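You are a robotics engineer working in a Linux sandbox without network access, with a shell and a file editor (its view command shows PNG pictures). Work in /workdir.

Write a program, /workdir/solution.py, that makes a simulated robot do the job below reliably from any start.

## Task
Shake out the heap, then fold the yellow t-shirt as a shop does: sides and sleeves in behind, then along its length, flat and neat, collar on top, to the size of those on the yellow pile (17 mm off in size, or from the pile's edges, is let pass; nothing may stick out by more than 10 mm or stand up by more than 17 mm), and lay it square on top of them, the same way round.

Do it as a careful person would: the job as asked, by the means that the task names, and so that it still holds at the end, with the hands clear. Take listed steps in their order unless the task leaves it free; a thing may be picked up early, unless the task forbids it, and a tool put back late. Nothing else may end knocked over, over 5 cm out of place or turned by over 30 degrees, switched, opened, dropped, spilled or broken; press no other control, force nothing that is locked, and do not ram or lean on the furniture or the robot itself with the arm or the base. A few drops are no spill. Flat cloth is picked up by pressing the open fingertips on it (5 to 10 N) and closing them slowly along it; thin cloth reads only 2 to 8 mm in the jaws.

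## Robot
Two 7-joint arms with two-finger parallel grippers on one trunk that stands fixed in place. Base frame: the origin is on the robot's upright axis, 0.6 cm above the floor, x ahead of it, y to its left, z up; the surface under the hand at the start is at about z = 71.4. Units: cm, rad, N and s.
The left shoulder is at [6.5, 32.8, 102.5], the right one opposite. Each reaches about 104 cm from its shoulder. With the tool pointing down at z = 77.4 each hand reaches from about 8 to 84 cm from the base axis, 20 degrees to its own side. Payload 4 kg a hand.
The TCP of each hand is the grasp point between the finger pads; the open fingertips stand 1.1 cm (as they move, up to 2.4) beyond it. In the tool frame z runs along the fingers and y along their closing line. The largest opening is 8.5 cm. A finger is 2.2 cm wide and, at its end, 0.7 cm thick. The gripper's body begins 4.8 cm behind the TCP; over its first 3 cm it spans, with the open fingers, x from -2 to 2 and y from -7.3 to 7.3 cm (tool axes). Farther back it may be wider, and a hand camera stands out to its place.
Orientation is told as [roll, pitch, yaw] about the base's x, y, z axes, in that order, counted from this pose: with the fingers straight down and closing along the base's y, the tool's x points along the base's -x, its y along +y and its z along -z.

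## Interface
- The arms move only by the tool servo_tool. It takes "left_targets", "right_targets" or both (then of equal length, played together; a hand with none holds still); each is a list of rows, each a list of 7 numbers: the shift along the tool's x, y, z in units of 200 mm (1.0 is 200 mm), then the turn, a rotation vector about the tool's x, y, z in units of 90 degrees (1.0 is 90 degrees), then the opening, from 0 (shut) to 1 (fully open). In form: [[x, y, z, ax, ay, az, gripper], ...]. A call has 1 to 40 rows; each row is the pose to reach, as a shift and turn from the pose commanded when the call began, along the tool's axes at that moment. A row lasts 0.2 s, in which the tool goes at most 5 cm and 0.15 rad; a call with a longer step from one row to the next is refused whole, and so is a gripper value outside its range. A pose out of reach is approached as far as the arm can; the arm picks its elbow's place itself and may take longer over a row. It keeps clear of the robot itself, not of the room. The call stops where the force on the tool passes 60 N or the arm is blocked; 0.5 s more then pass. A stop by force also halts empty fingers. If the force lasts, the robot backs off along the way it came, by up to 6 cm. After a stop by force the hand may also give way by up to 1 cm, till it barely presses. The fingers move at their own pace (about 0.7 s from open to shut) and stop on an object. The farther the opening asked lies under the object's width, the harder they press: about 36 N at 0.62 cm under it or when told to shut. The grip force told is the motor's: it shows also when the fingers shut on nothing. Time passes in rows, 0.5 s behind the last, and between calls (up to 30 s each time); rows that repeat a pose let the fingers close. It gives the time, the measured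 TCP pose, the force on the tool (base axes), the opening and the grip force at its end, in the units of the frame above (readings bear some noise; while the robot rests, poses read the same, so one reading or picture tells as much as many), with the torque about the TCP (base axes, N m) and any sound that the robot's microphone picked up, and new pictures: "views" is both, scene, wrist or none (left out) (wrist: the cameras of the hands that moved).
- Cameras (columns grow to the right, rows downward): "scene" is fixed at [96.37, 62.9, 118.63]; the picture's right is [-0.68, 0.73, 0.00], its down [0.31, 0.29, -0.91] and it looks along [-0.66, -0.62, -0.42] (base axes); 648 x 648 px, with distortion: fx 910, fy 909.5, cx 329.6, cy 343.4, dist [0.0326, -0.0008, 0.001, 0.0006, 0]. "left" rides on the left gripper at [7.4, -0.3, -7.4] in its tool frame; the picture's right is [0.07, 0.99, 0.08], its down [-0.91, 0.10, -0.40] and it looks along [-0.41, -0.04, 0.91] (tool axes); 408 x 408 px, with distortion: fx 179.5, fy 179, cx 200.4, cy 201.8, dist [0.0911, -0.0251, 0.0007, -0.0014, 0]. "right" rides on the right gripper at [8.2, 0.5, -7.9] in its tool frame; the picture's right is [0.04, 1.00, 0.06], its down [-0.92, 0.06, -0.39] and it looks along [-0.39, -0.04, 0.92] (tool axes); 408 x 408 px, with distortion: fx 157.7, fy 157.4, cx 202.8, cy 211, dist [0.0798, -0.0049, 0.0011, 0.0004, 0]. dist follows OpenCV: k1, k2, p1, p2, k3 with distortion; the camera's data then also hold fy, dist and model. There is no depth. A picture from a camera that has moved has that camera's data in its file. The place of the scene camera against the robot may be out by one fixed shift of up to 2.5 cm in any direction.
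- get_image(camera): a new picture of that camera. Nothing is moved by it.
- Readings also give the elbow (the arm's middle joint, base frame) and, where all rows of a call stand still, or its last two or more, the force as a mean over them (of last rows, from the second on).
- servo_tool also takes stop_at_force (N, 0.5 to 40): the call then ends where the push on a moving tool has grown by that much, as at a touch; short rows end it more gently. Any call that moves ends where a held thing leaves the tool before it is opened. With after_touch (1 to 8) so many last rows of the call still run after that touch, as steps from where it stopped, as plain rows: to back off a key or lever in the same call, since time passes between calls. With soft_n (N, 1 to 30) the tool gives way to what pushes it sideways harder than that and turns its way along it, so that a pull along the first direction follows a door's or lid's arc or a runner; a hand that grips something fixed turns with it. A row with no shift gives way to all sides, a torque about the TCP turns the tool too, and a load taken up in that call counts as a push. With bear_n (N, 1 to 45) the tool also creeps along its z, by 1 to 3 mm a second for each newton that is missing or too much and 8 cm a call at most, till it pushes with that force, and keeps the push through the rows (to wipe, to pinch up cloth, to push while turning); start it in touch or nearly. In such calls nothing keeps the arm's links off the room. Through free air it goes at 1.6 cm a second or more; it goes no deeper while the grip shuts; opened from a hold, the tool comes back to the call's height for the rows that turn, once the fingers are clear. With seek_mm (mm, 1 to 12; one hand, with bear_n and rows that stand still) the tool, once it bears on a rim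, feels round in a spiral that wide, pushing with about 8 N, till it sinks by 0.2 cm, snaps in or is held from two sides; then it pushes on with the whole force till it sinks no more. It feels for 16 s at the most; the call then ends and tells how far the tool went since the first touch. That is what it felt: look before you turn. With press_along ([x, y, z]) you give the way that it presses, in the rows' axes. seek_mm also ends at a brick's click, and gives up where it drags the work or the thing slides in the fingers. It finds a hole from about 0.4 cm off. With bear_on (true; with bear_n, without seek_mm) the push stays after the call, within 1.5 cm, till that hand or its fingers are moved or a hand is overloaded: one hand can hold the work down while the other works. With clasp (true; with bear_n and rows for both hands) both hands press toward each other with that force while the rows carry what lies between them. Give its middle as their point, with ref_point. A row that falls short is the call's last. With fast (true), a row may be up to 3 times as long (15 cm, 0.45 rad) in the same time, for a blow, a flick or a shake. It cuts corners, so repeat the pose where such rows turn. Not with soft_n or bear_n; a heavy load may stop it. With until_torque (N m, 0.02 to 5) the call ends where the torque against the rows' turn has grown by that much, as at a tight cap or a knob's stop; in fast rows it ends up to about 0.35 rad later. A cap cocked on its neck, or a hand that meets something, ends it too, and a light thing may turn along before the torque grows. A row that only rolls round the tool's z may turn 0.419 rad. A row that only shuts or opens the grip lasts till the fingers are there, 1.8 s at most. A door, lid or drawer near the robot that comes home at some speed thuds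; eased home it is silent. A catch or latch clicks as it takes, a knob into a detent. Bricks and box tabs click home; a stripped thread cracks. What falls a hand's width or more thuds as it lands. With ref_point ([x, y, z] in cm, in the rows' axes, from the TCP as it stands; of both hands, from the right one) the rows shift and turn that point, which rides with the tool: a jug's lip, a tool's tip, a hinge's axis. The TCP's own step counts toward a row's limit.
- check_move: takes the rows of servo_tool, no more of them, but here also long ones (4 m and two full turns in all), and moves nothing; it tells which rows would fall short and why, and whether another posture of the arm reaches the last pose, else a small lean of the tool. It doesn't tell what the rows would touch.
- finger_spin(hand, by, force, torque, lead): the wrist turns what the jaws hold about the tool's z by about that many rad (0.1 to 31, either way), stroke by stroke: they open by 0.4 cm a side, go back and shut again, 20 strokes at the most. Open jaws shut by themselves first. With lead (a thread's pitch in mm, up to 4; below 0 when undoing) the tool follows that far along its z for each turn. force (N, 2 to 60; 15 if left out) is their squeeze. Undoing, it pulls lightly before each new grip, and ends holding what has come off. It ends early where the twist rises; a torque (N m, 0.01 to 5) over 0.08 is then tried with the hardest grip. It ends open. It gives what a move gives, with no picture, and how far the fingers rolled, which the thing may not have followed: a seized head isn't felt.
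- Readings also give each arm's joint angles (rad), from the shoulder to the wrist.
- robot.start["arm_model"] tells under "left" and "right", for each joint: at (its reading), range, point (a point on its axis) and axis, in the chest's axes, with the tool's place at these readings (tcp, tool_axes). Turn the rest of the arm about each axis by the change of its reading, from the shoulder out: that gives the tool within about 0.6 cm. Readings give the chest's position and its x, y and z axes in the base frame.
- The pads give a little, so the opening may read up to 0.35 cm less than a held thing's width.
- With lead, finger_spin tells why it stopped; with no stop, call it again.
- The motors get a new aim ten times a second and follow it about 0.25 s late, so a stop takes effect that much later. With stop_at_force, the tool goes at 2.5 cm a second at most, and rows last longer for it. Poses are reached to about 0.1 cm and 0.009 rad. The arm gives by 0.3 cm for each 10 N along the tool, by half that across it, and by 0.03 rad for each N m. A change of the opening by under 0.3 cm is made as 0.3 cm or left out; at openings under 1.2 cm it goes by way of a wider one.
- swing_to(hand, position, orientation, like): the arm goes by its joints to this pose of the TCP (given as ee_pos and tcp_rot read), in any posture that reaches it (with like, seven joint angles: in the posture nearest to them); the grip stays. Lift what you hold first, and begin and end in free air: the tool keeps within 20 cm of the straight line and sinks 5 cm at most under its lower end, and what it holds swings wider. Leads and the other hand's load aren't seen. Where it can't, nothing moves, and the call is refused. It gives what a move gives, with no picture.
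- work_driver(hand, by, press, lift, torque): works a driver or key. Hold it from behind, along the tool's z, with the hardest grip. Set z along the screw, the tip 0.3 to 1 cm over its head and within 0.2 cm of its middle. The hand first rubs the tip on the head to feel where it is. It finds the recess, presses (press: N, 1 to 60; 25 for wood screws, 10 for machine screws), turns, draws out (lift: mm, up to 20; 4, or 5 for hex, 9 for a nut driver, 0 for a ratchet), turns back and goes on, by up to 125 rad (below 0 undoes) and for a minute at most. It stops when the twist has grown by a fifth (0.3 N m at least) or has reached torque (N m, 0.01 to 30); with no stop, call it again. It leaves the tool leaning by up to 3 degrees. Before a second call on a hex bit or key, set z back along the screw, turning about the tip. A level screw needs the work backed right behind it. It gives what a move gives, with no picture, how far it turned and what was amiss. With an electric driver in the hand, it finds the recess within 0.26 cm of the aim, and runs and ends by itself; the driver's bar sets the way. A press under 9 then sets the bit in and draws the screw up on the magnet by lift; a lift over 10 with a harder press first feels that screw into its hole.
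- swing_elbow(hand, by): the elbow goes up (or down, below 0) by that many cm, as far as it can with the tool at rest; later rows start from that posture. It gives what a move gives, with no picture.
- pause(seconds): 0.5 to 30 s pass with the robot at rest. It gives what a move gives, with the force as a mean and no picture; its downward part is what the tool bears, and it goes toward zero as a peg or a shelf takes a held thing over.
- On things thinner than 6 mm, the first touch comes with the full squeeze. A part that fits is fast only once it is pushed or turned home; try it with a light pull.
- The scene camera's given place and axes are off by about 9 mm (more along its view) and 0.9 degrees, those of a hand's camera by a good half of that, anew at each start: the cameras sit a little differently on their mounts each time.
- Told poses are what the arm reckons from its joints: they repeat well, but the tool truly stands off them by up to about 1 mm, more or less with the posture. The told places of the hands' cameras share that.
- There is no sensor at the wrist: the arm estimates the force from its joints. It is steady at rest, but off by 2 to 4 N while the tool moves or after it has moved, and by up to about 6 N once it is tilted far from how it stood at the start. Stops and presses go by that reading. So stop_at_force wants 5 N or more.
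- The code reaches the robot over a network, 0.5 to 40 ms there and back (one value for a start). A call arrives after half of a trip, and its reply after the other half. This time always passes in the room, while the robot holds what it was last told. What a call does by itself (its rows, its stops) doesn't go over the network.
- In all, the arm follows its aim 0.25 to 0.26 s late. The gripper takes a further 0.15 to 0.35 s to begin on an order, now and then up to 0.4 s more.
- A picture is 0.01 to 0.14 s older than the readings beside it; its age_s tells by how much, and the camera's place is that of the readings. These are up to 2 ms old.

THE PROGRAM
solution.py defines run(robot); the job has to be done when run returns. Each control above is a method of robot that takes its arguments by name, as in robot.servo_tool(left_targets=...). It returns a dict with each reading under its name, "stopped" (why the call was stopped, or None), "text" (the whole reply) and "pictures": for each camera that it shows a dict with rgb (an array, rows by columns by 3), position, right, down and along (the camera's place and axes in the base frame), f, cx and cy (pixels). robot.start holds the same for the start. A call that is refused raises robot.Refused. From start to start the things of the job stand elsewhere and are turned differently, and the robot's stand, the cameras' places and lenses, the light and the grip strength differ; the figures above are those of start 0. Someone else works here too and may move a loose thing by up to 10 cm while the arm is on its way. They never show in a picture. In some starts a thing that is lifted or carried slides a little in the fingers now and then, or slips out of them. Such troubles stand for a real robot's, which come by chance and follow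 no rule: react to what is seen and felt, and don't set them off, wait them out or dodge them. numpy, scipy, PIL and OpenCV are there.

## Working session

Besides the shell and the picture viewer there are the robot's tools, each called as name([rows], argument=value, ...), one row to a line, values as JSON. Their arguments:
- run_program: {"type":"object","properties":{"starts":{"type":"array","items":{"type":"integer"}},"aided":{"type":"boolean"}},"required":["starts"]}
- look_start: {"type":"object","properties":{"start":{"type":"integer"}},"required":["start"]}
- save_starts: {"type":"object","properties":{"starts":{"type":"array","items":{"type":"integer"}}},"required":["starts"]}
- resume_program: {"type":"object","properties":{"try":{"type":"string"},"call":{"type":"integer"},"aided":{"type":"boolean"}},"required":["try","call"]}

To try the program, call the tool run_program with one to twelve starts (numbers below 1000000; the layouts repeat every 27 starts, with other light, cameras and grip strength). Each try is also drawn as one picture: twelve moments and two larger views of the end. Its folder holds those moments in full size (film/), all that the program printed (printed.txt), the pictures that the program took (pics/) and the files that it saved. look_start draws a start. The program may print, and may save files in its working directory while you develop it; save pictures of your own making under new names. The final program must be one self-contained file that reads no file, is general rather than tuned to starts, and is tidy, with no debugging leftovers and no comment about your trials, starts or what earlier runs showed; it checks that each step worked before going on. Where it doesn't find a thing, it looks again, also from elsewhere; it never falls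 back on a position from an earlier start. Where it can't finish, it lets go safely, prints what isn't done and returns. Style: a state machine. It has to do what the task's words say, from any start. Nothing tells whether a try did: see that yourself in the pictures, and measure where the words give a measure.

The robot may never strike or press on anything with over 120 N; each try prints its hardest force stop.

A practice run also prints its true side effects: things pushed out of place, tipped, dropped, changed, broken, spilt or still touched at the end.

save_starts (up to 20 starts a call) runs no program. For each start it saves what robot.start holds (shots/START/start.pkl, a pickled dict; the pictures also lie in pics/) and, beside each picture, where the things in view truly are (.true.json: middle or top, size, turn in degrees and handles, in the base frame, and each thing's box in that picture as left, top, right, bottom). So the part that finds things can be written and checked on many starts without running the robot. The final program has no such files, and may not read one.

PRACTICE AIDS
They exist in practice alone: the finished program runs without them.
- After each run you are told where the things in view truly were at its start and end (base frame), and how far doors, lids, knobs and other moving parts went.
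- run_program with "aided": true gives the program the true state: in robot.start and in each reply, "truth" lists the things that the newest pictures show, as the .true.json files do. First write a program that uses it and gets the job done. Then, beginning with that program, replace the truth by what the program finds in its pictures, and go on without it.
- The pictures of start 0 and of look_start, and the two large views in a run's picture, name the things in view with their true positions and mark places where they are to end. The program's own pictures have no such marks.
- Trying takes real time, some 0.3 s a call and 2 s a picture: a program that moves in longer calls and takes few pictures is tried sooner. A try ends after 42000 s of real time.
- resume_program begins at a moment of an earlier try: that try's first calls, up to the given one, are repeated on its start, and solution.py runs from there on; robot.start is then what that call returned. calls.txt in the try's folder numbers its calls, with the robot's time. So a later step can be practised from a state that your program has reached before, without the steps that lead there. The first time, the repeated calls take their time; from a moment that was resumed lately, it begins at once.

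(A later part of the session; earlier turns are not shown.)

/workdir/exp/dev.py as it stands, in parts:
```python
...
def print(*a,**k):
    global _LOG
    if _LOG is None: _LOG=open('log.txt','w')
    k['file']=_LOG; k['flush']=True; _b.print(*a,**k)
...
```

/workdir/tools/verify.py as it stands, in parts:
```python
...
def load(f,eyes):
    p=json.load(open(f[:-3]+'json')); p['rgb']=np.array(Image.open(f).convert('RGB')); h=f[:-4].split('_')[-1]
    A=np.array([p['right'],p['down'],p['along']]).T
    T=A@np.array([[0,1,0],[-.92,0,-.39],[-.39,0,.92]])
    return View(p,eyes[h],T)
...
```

View /workdir/view/b.png

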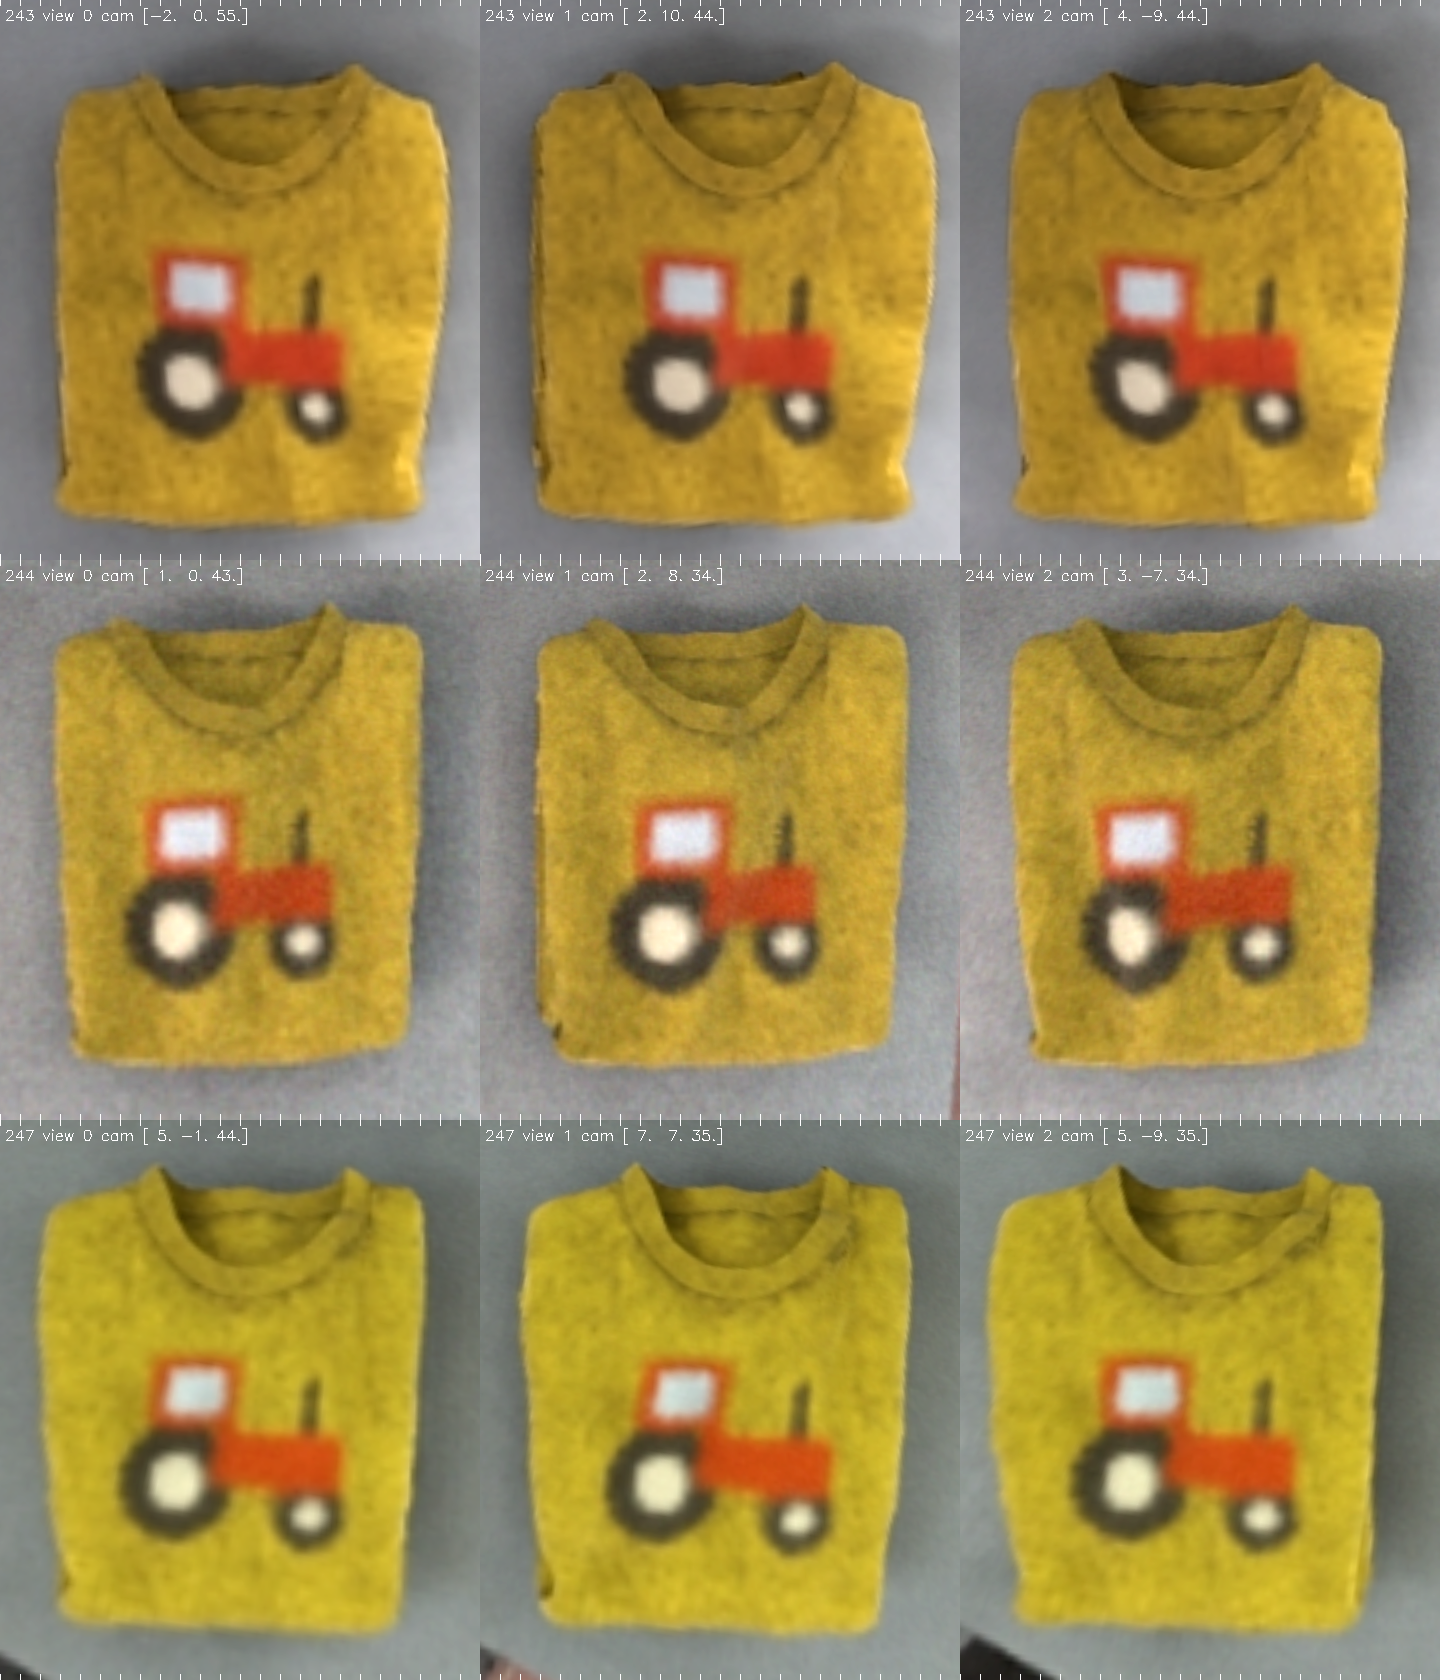

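View /workdir/view/c.png

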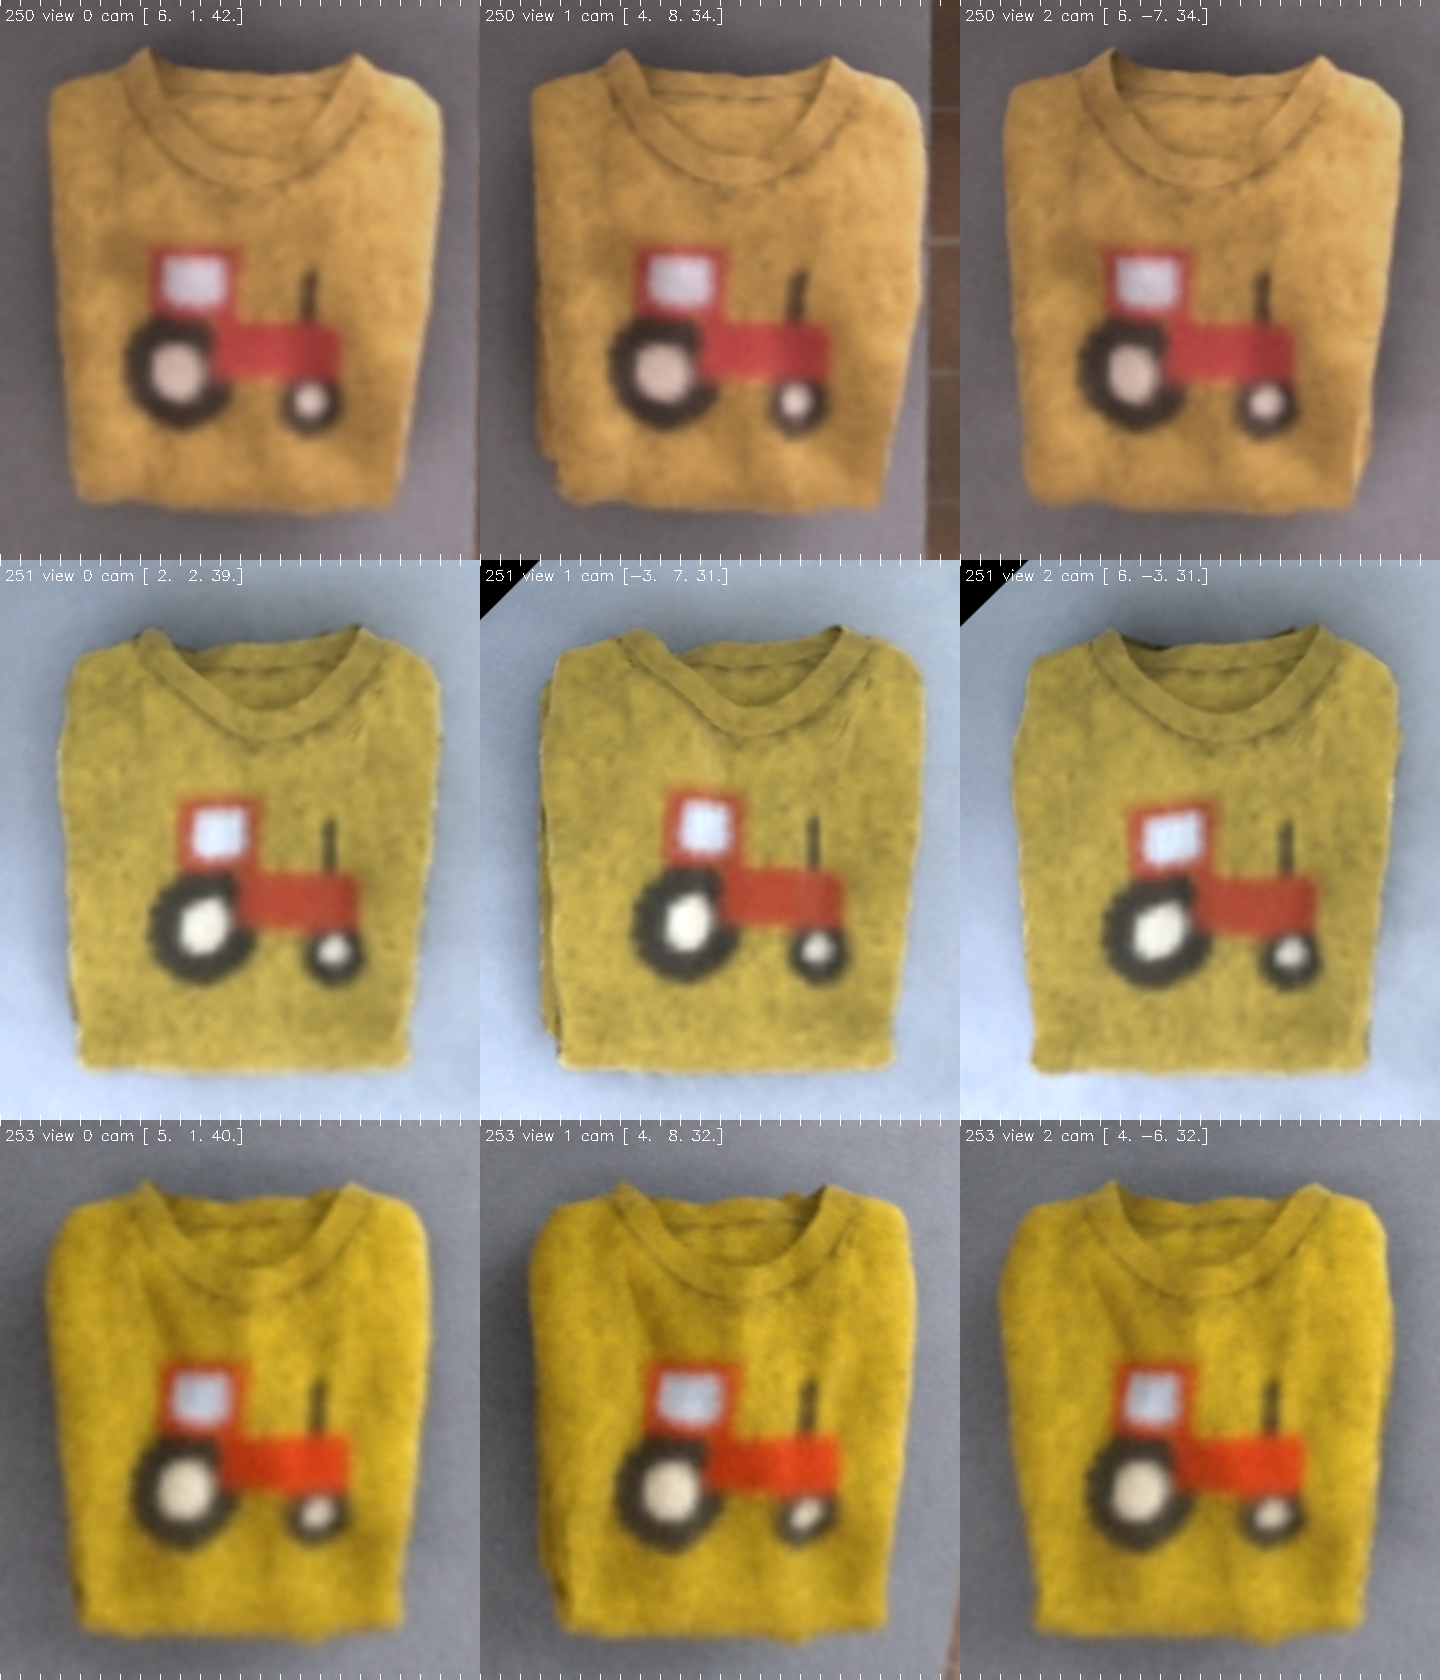

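View /workdir/view/d.png

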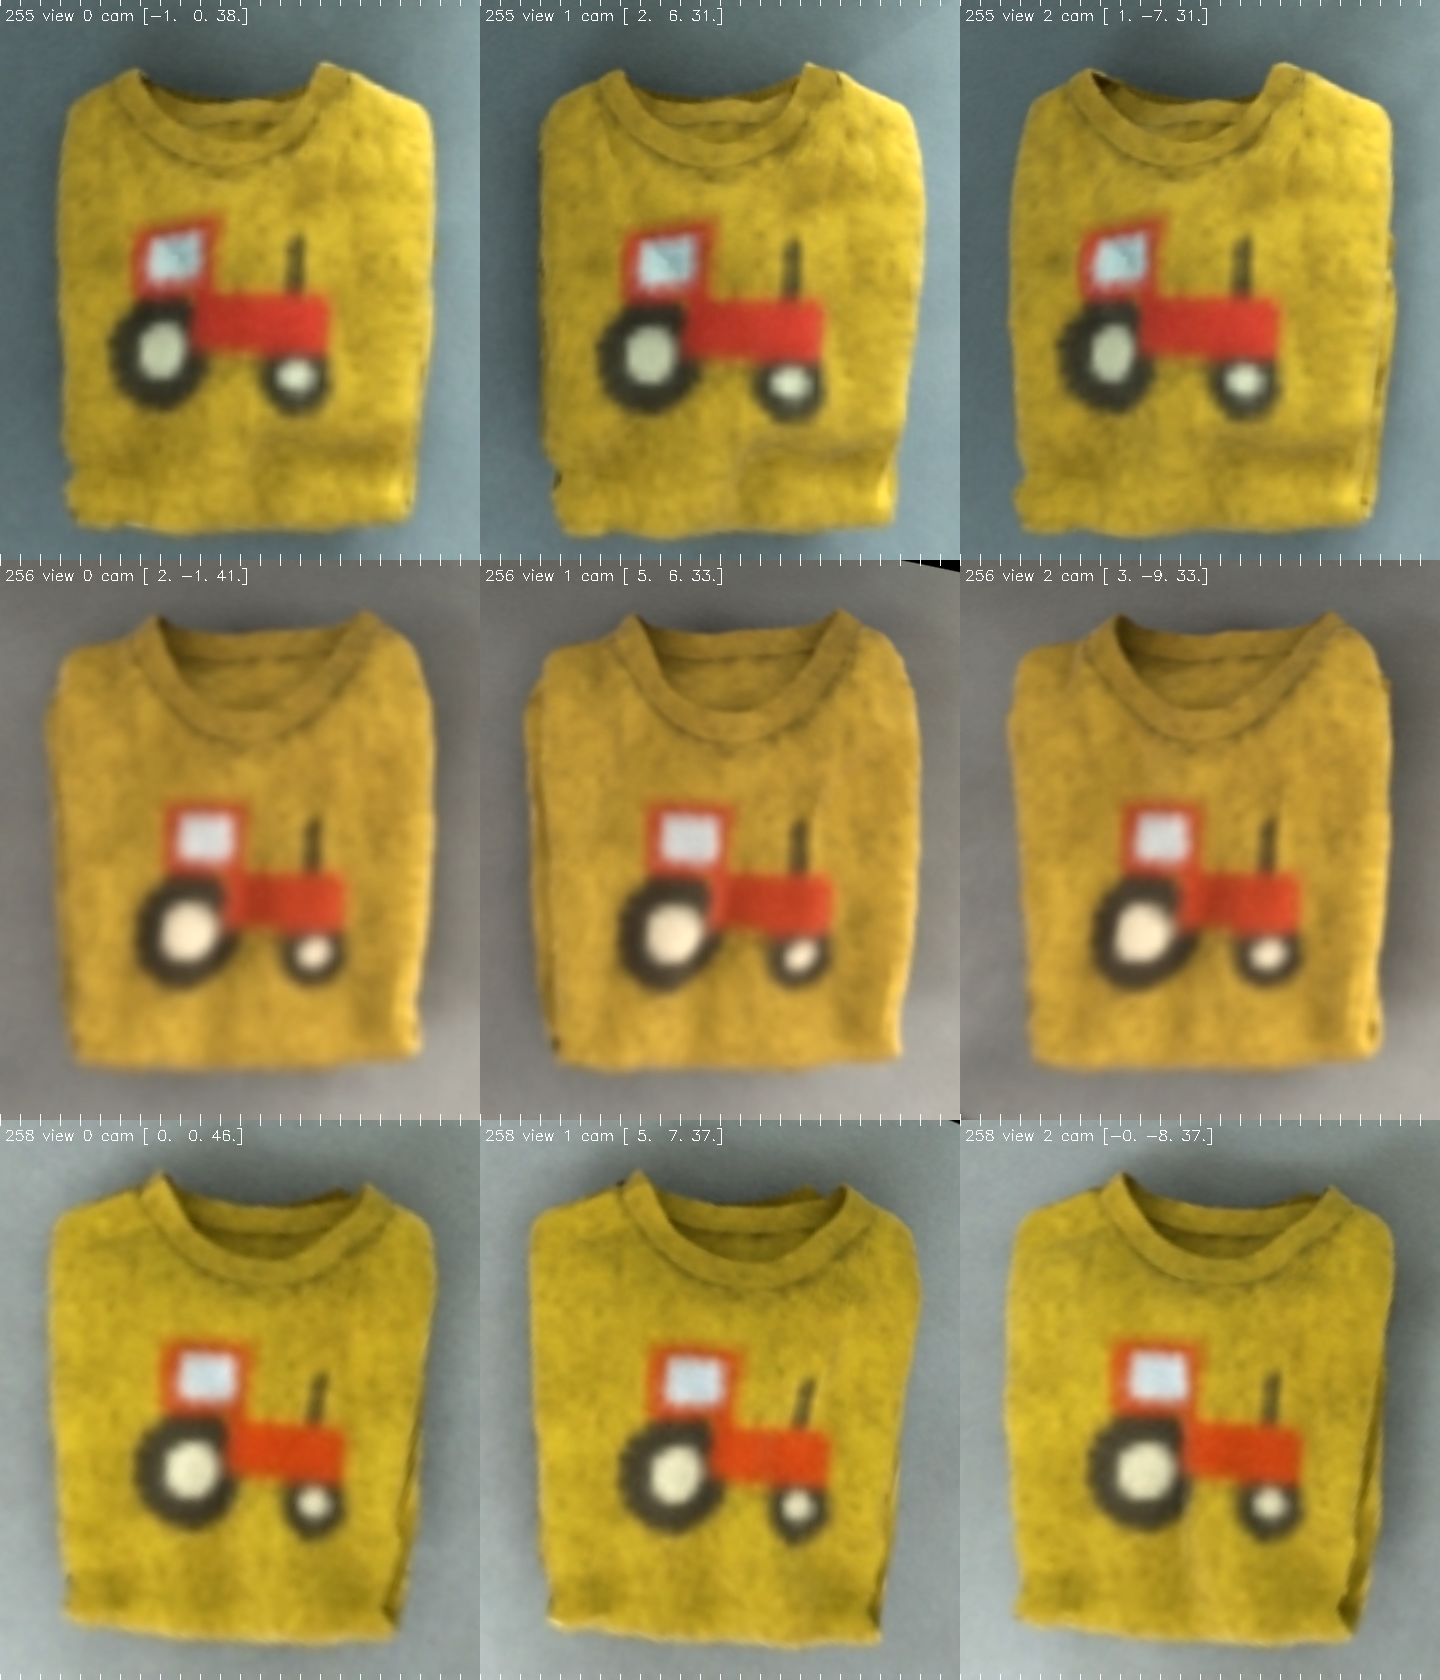

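View /workdir/view/a.png

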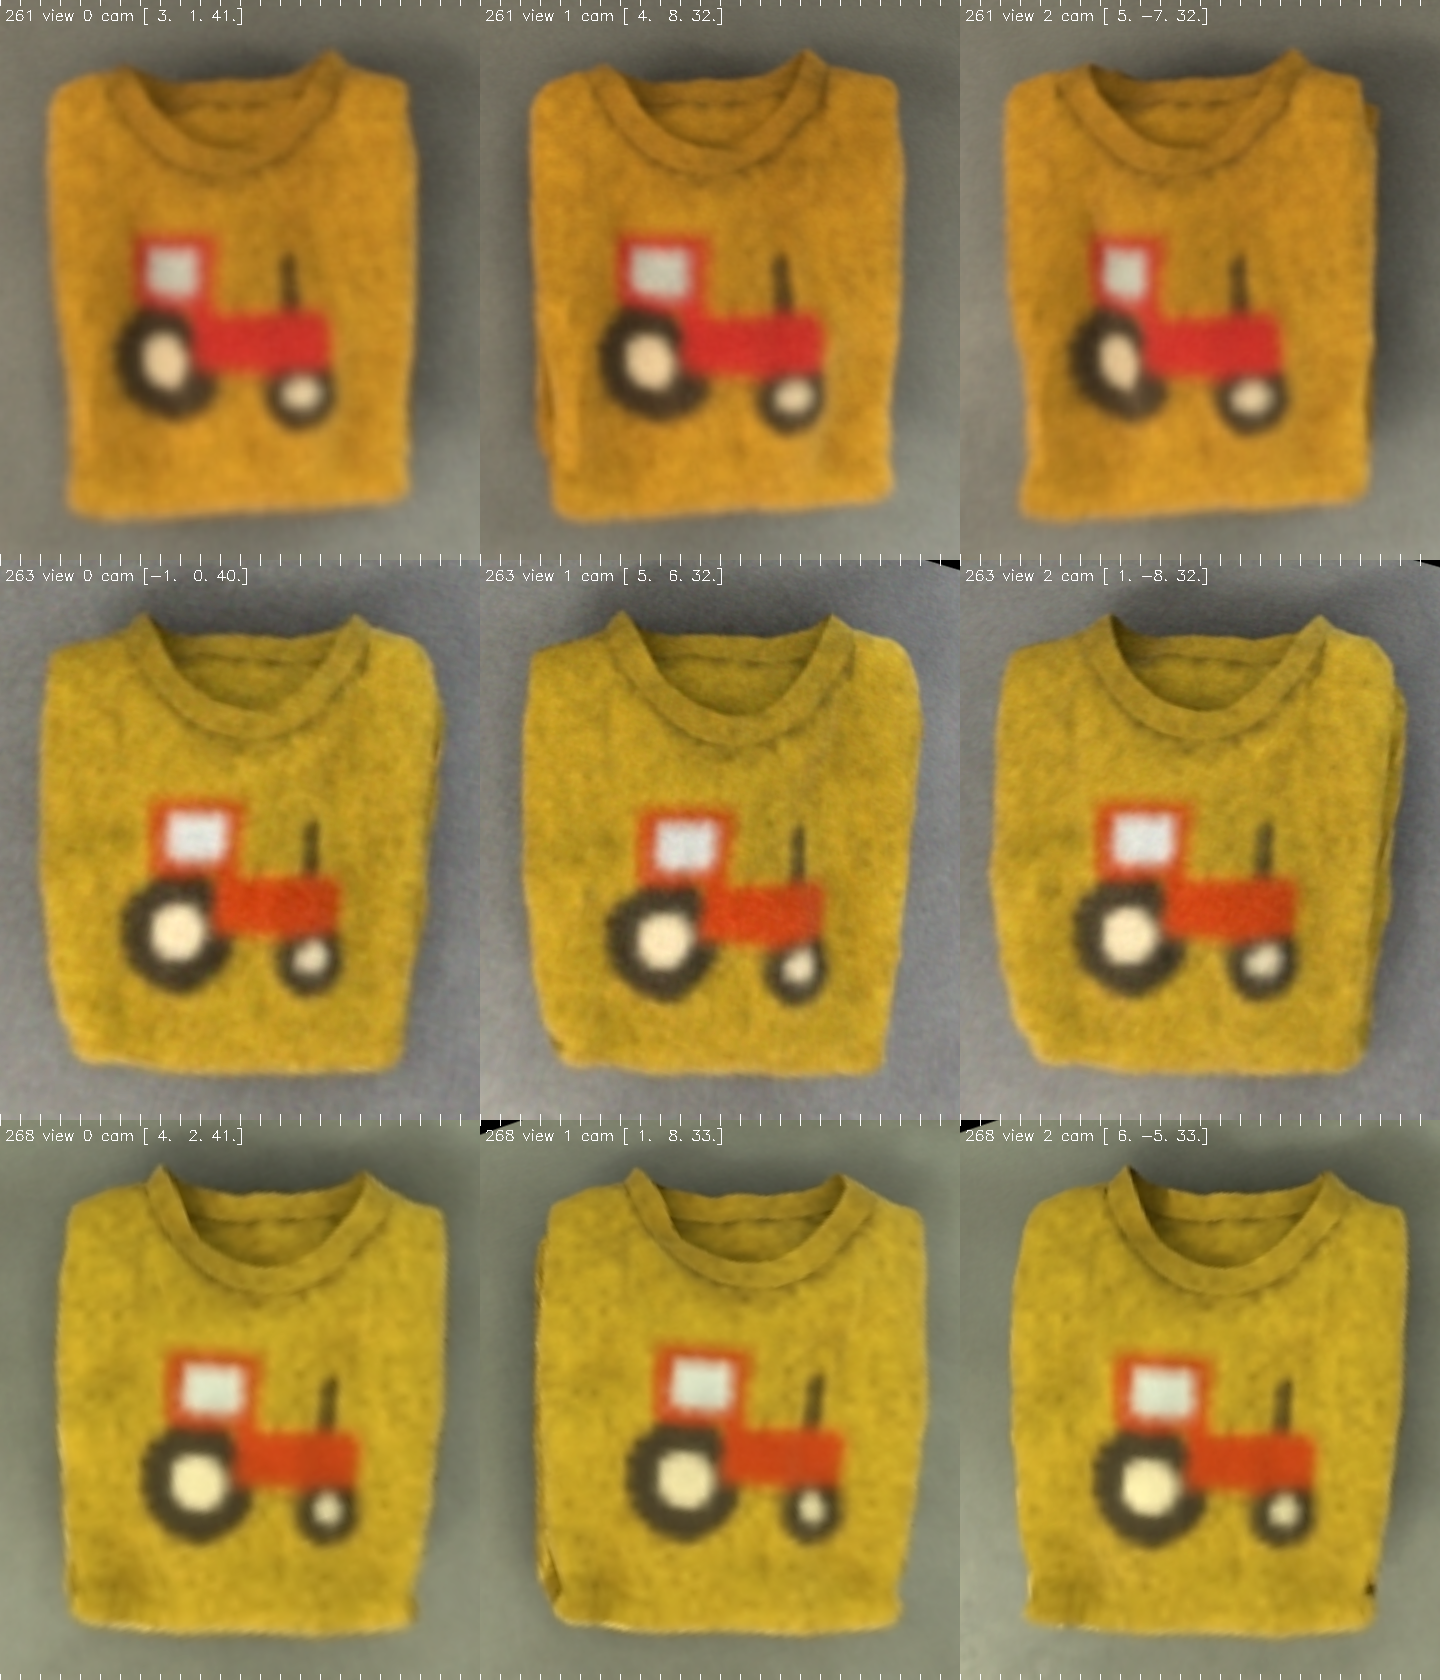

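save_starts(starts=[243,247,251,256])

```text
shots/243: start.pkl, pics/000_scene.true.json, pics/000_right.true.json, pics/000_left.true.json
shots/247: start.pkl, pics/000_scene.true.json, pics/000_right.true.json, pics/000_left.true.json
shots/251: start.pkl, pics/000_scene.true.json, pics/000_right.true.json, pics/000_left.true.json
shots/256: start.pkl, pics/000_scene.true.json, pics/000_right.true.json, pics/000_left.true.json
```

```bash
cd /workdir && python3 - <<'E'
import json,glob,numpy as np,cv2
from PIL import Image
for n in (243,247,251,256):
    print(n,{tuple(t['size']) for f in glob.glob('shots/%d/pics/*.true.json'%n) for t in json.load(open(f))['things'] if t['name'].startswith('folded')})
T=[]
for d in sorted(glob.glob('runs/035_start*')):
    im=np.array(Image.open(sorted(glob.glob(d+'/film/*.png'))[-1]).convert('RGB')); im=cv2.resize(im,(400,int(400*im.shape[0]/im.shape[1])),interpolation=cv2.INTER_AREA)
    cv2.putText(im,d[-3:],(4,16),0,.6,(255,0,0),2); T.append(im)
Image.fromarray(np.vstack([np.hstack(T[i:i+4]) for i in range(0,12,4)])).save('view/a.png')
E
md5sum solution.py runs/035_start268/solution.py; grep -nE "open\(|truth|imwrite|pickle|DEV|\.save\(" solution.py; grep -nE "^(import|from) " solution.py
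```

```text
243 {(18.9, 22.9, 2.1)}
247 {(18.9, 22.9, 2.1)}
251 {(18.9, 22.9, 2.1)}
256 {(18.9, 22.9, 2.1)}
9844e3b2b65869541378bd4fab126e72  solution.py
9844e3b2b65869541378bd4fab126e72  runs/035_start268/solution.py
16:from collections import namedtuple
17:from contextlib import suppress
18:from itertools import combinations, permutations, product
20:import numpy as np
21:import cv2
22:from scipy import ndimage, optimize
23:from scipy.spatial.transform import Rotation
```

View /workdir/view/a.png

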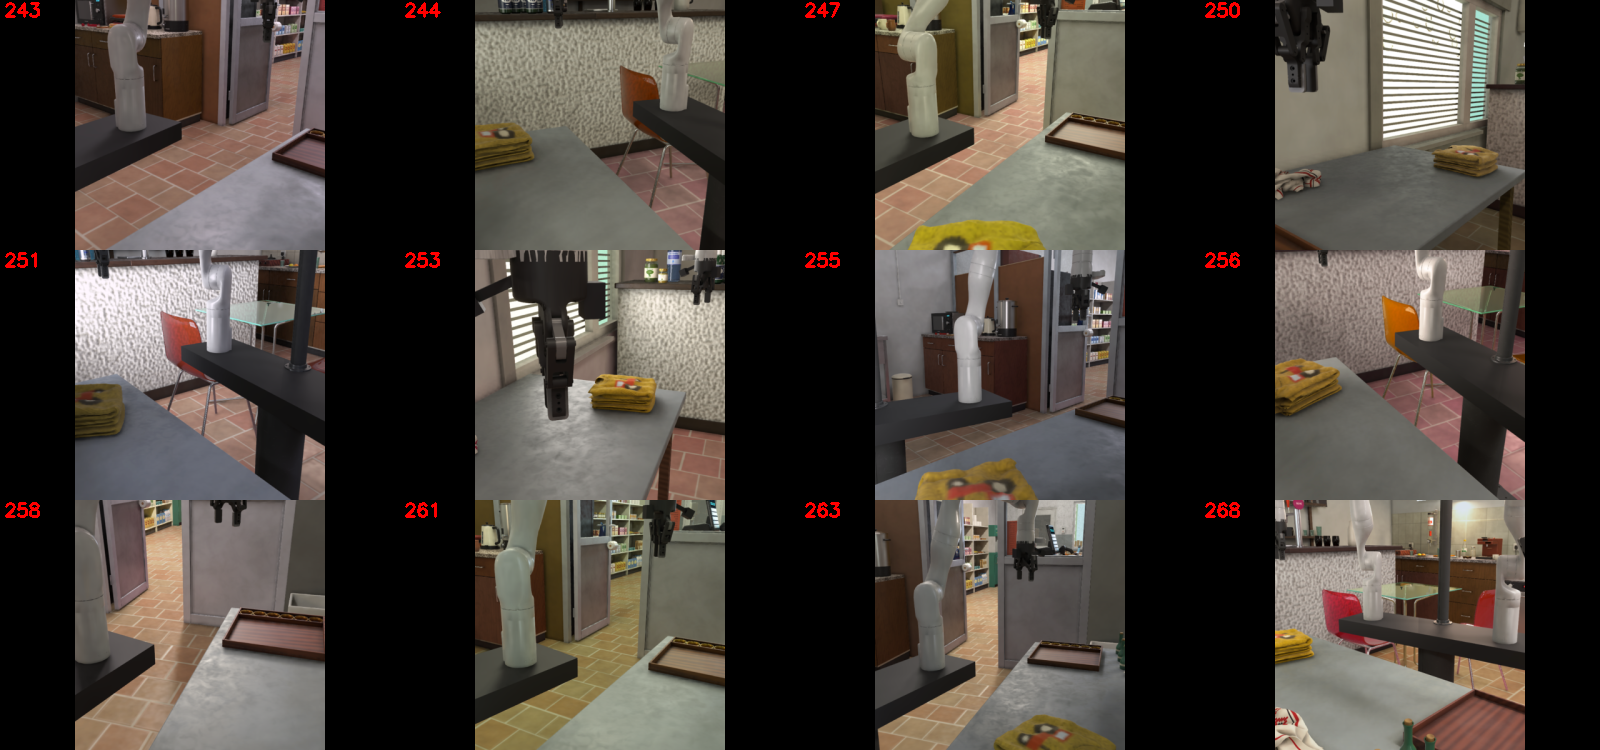

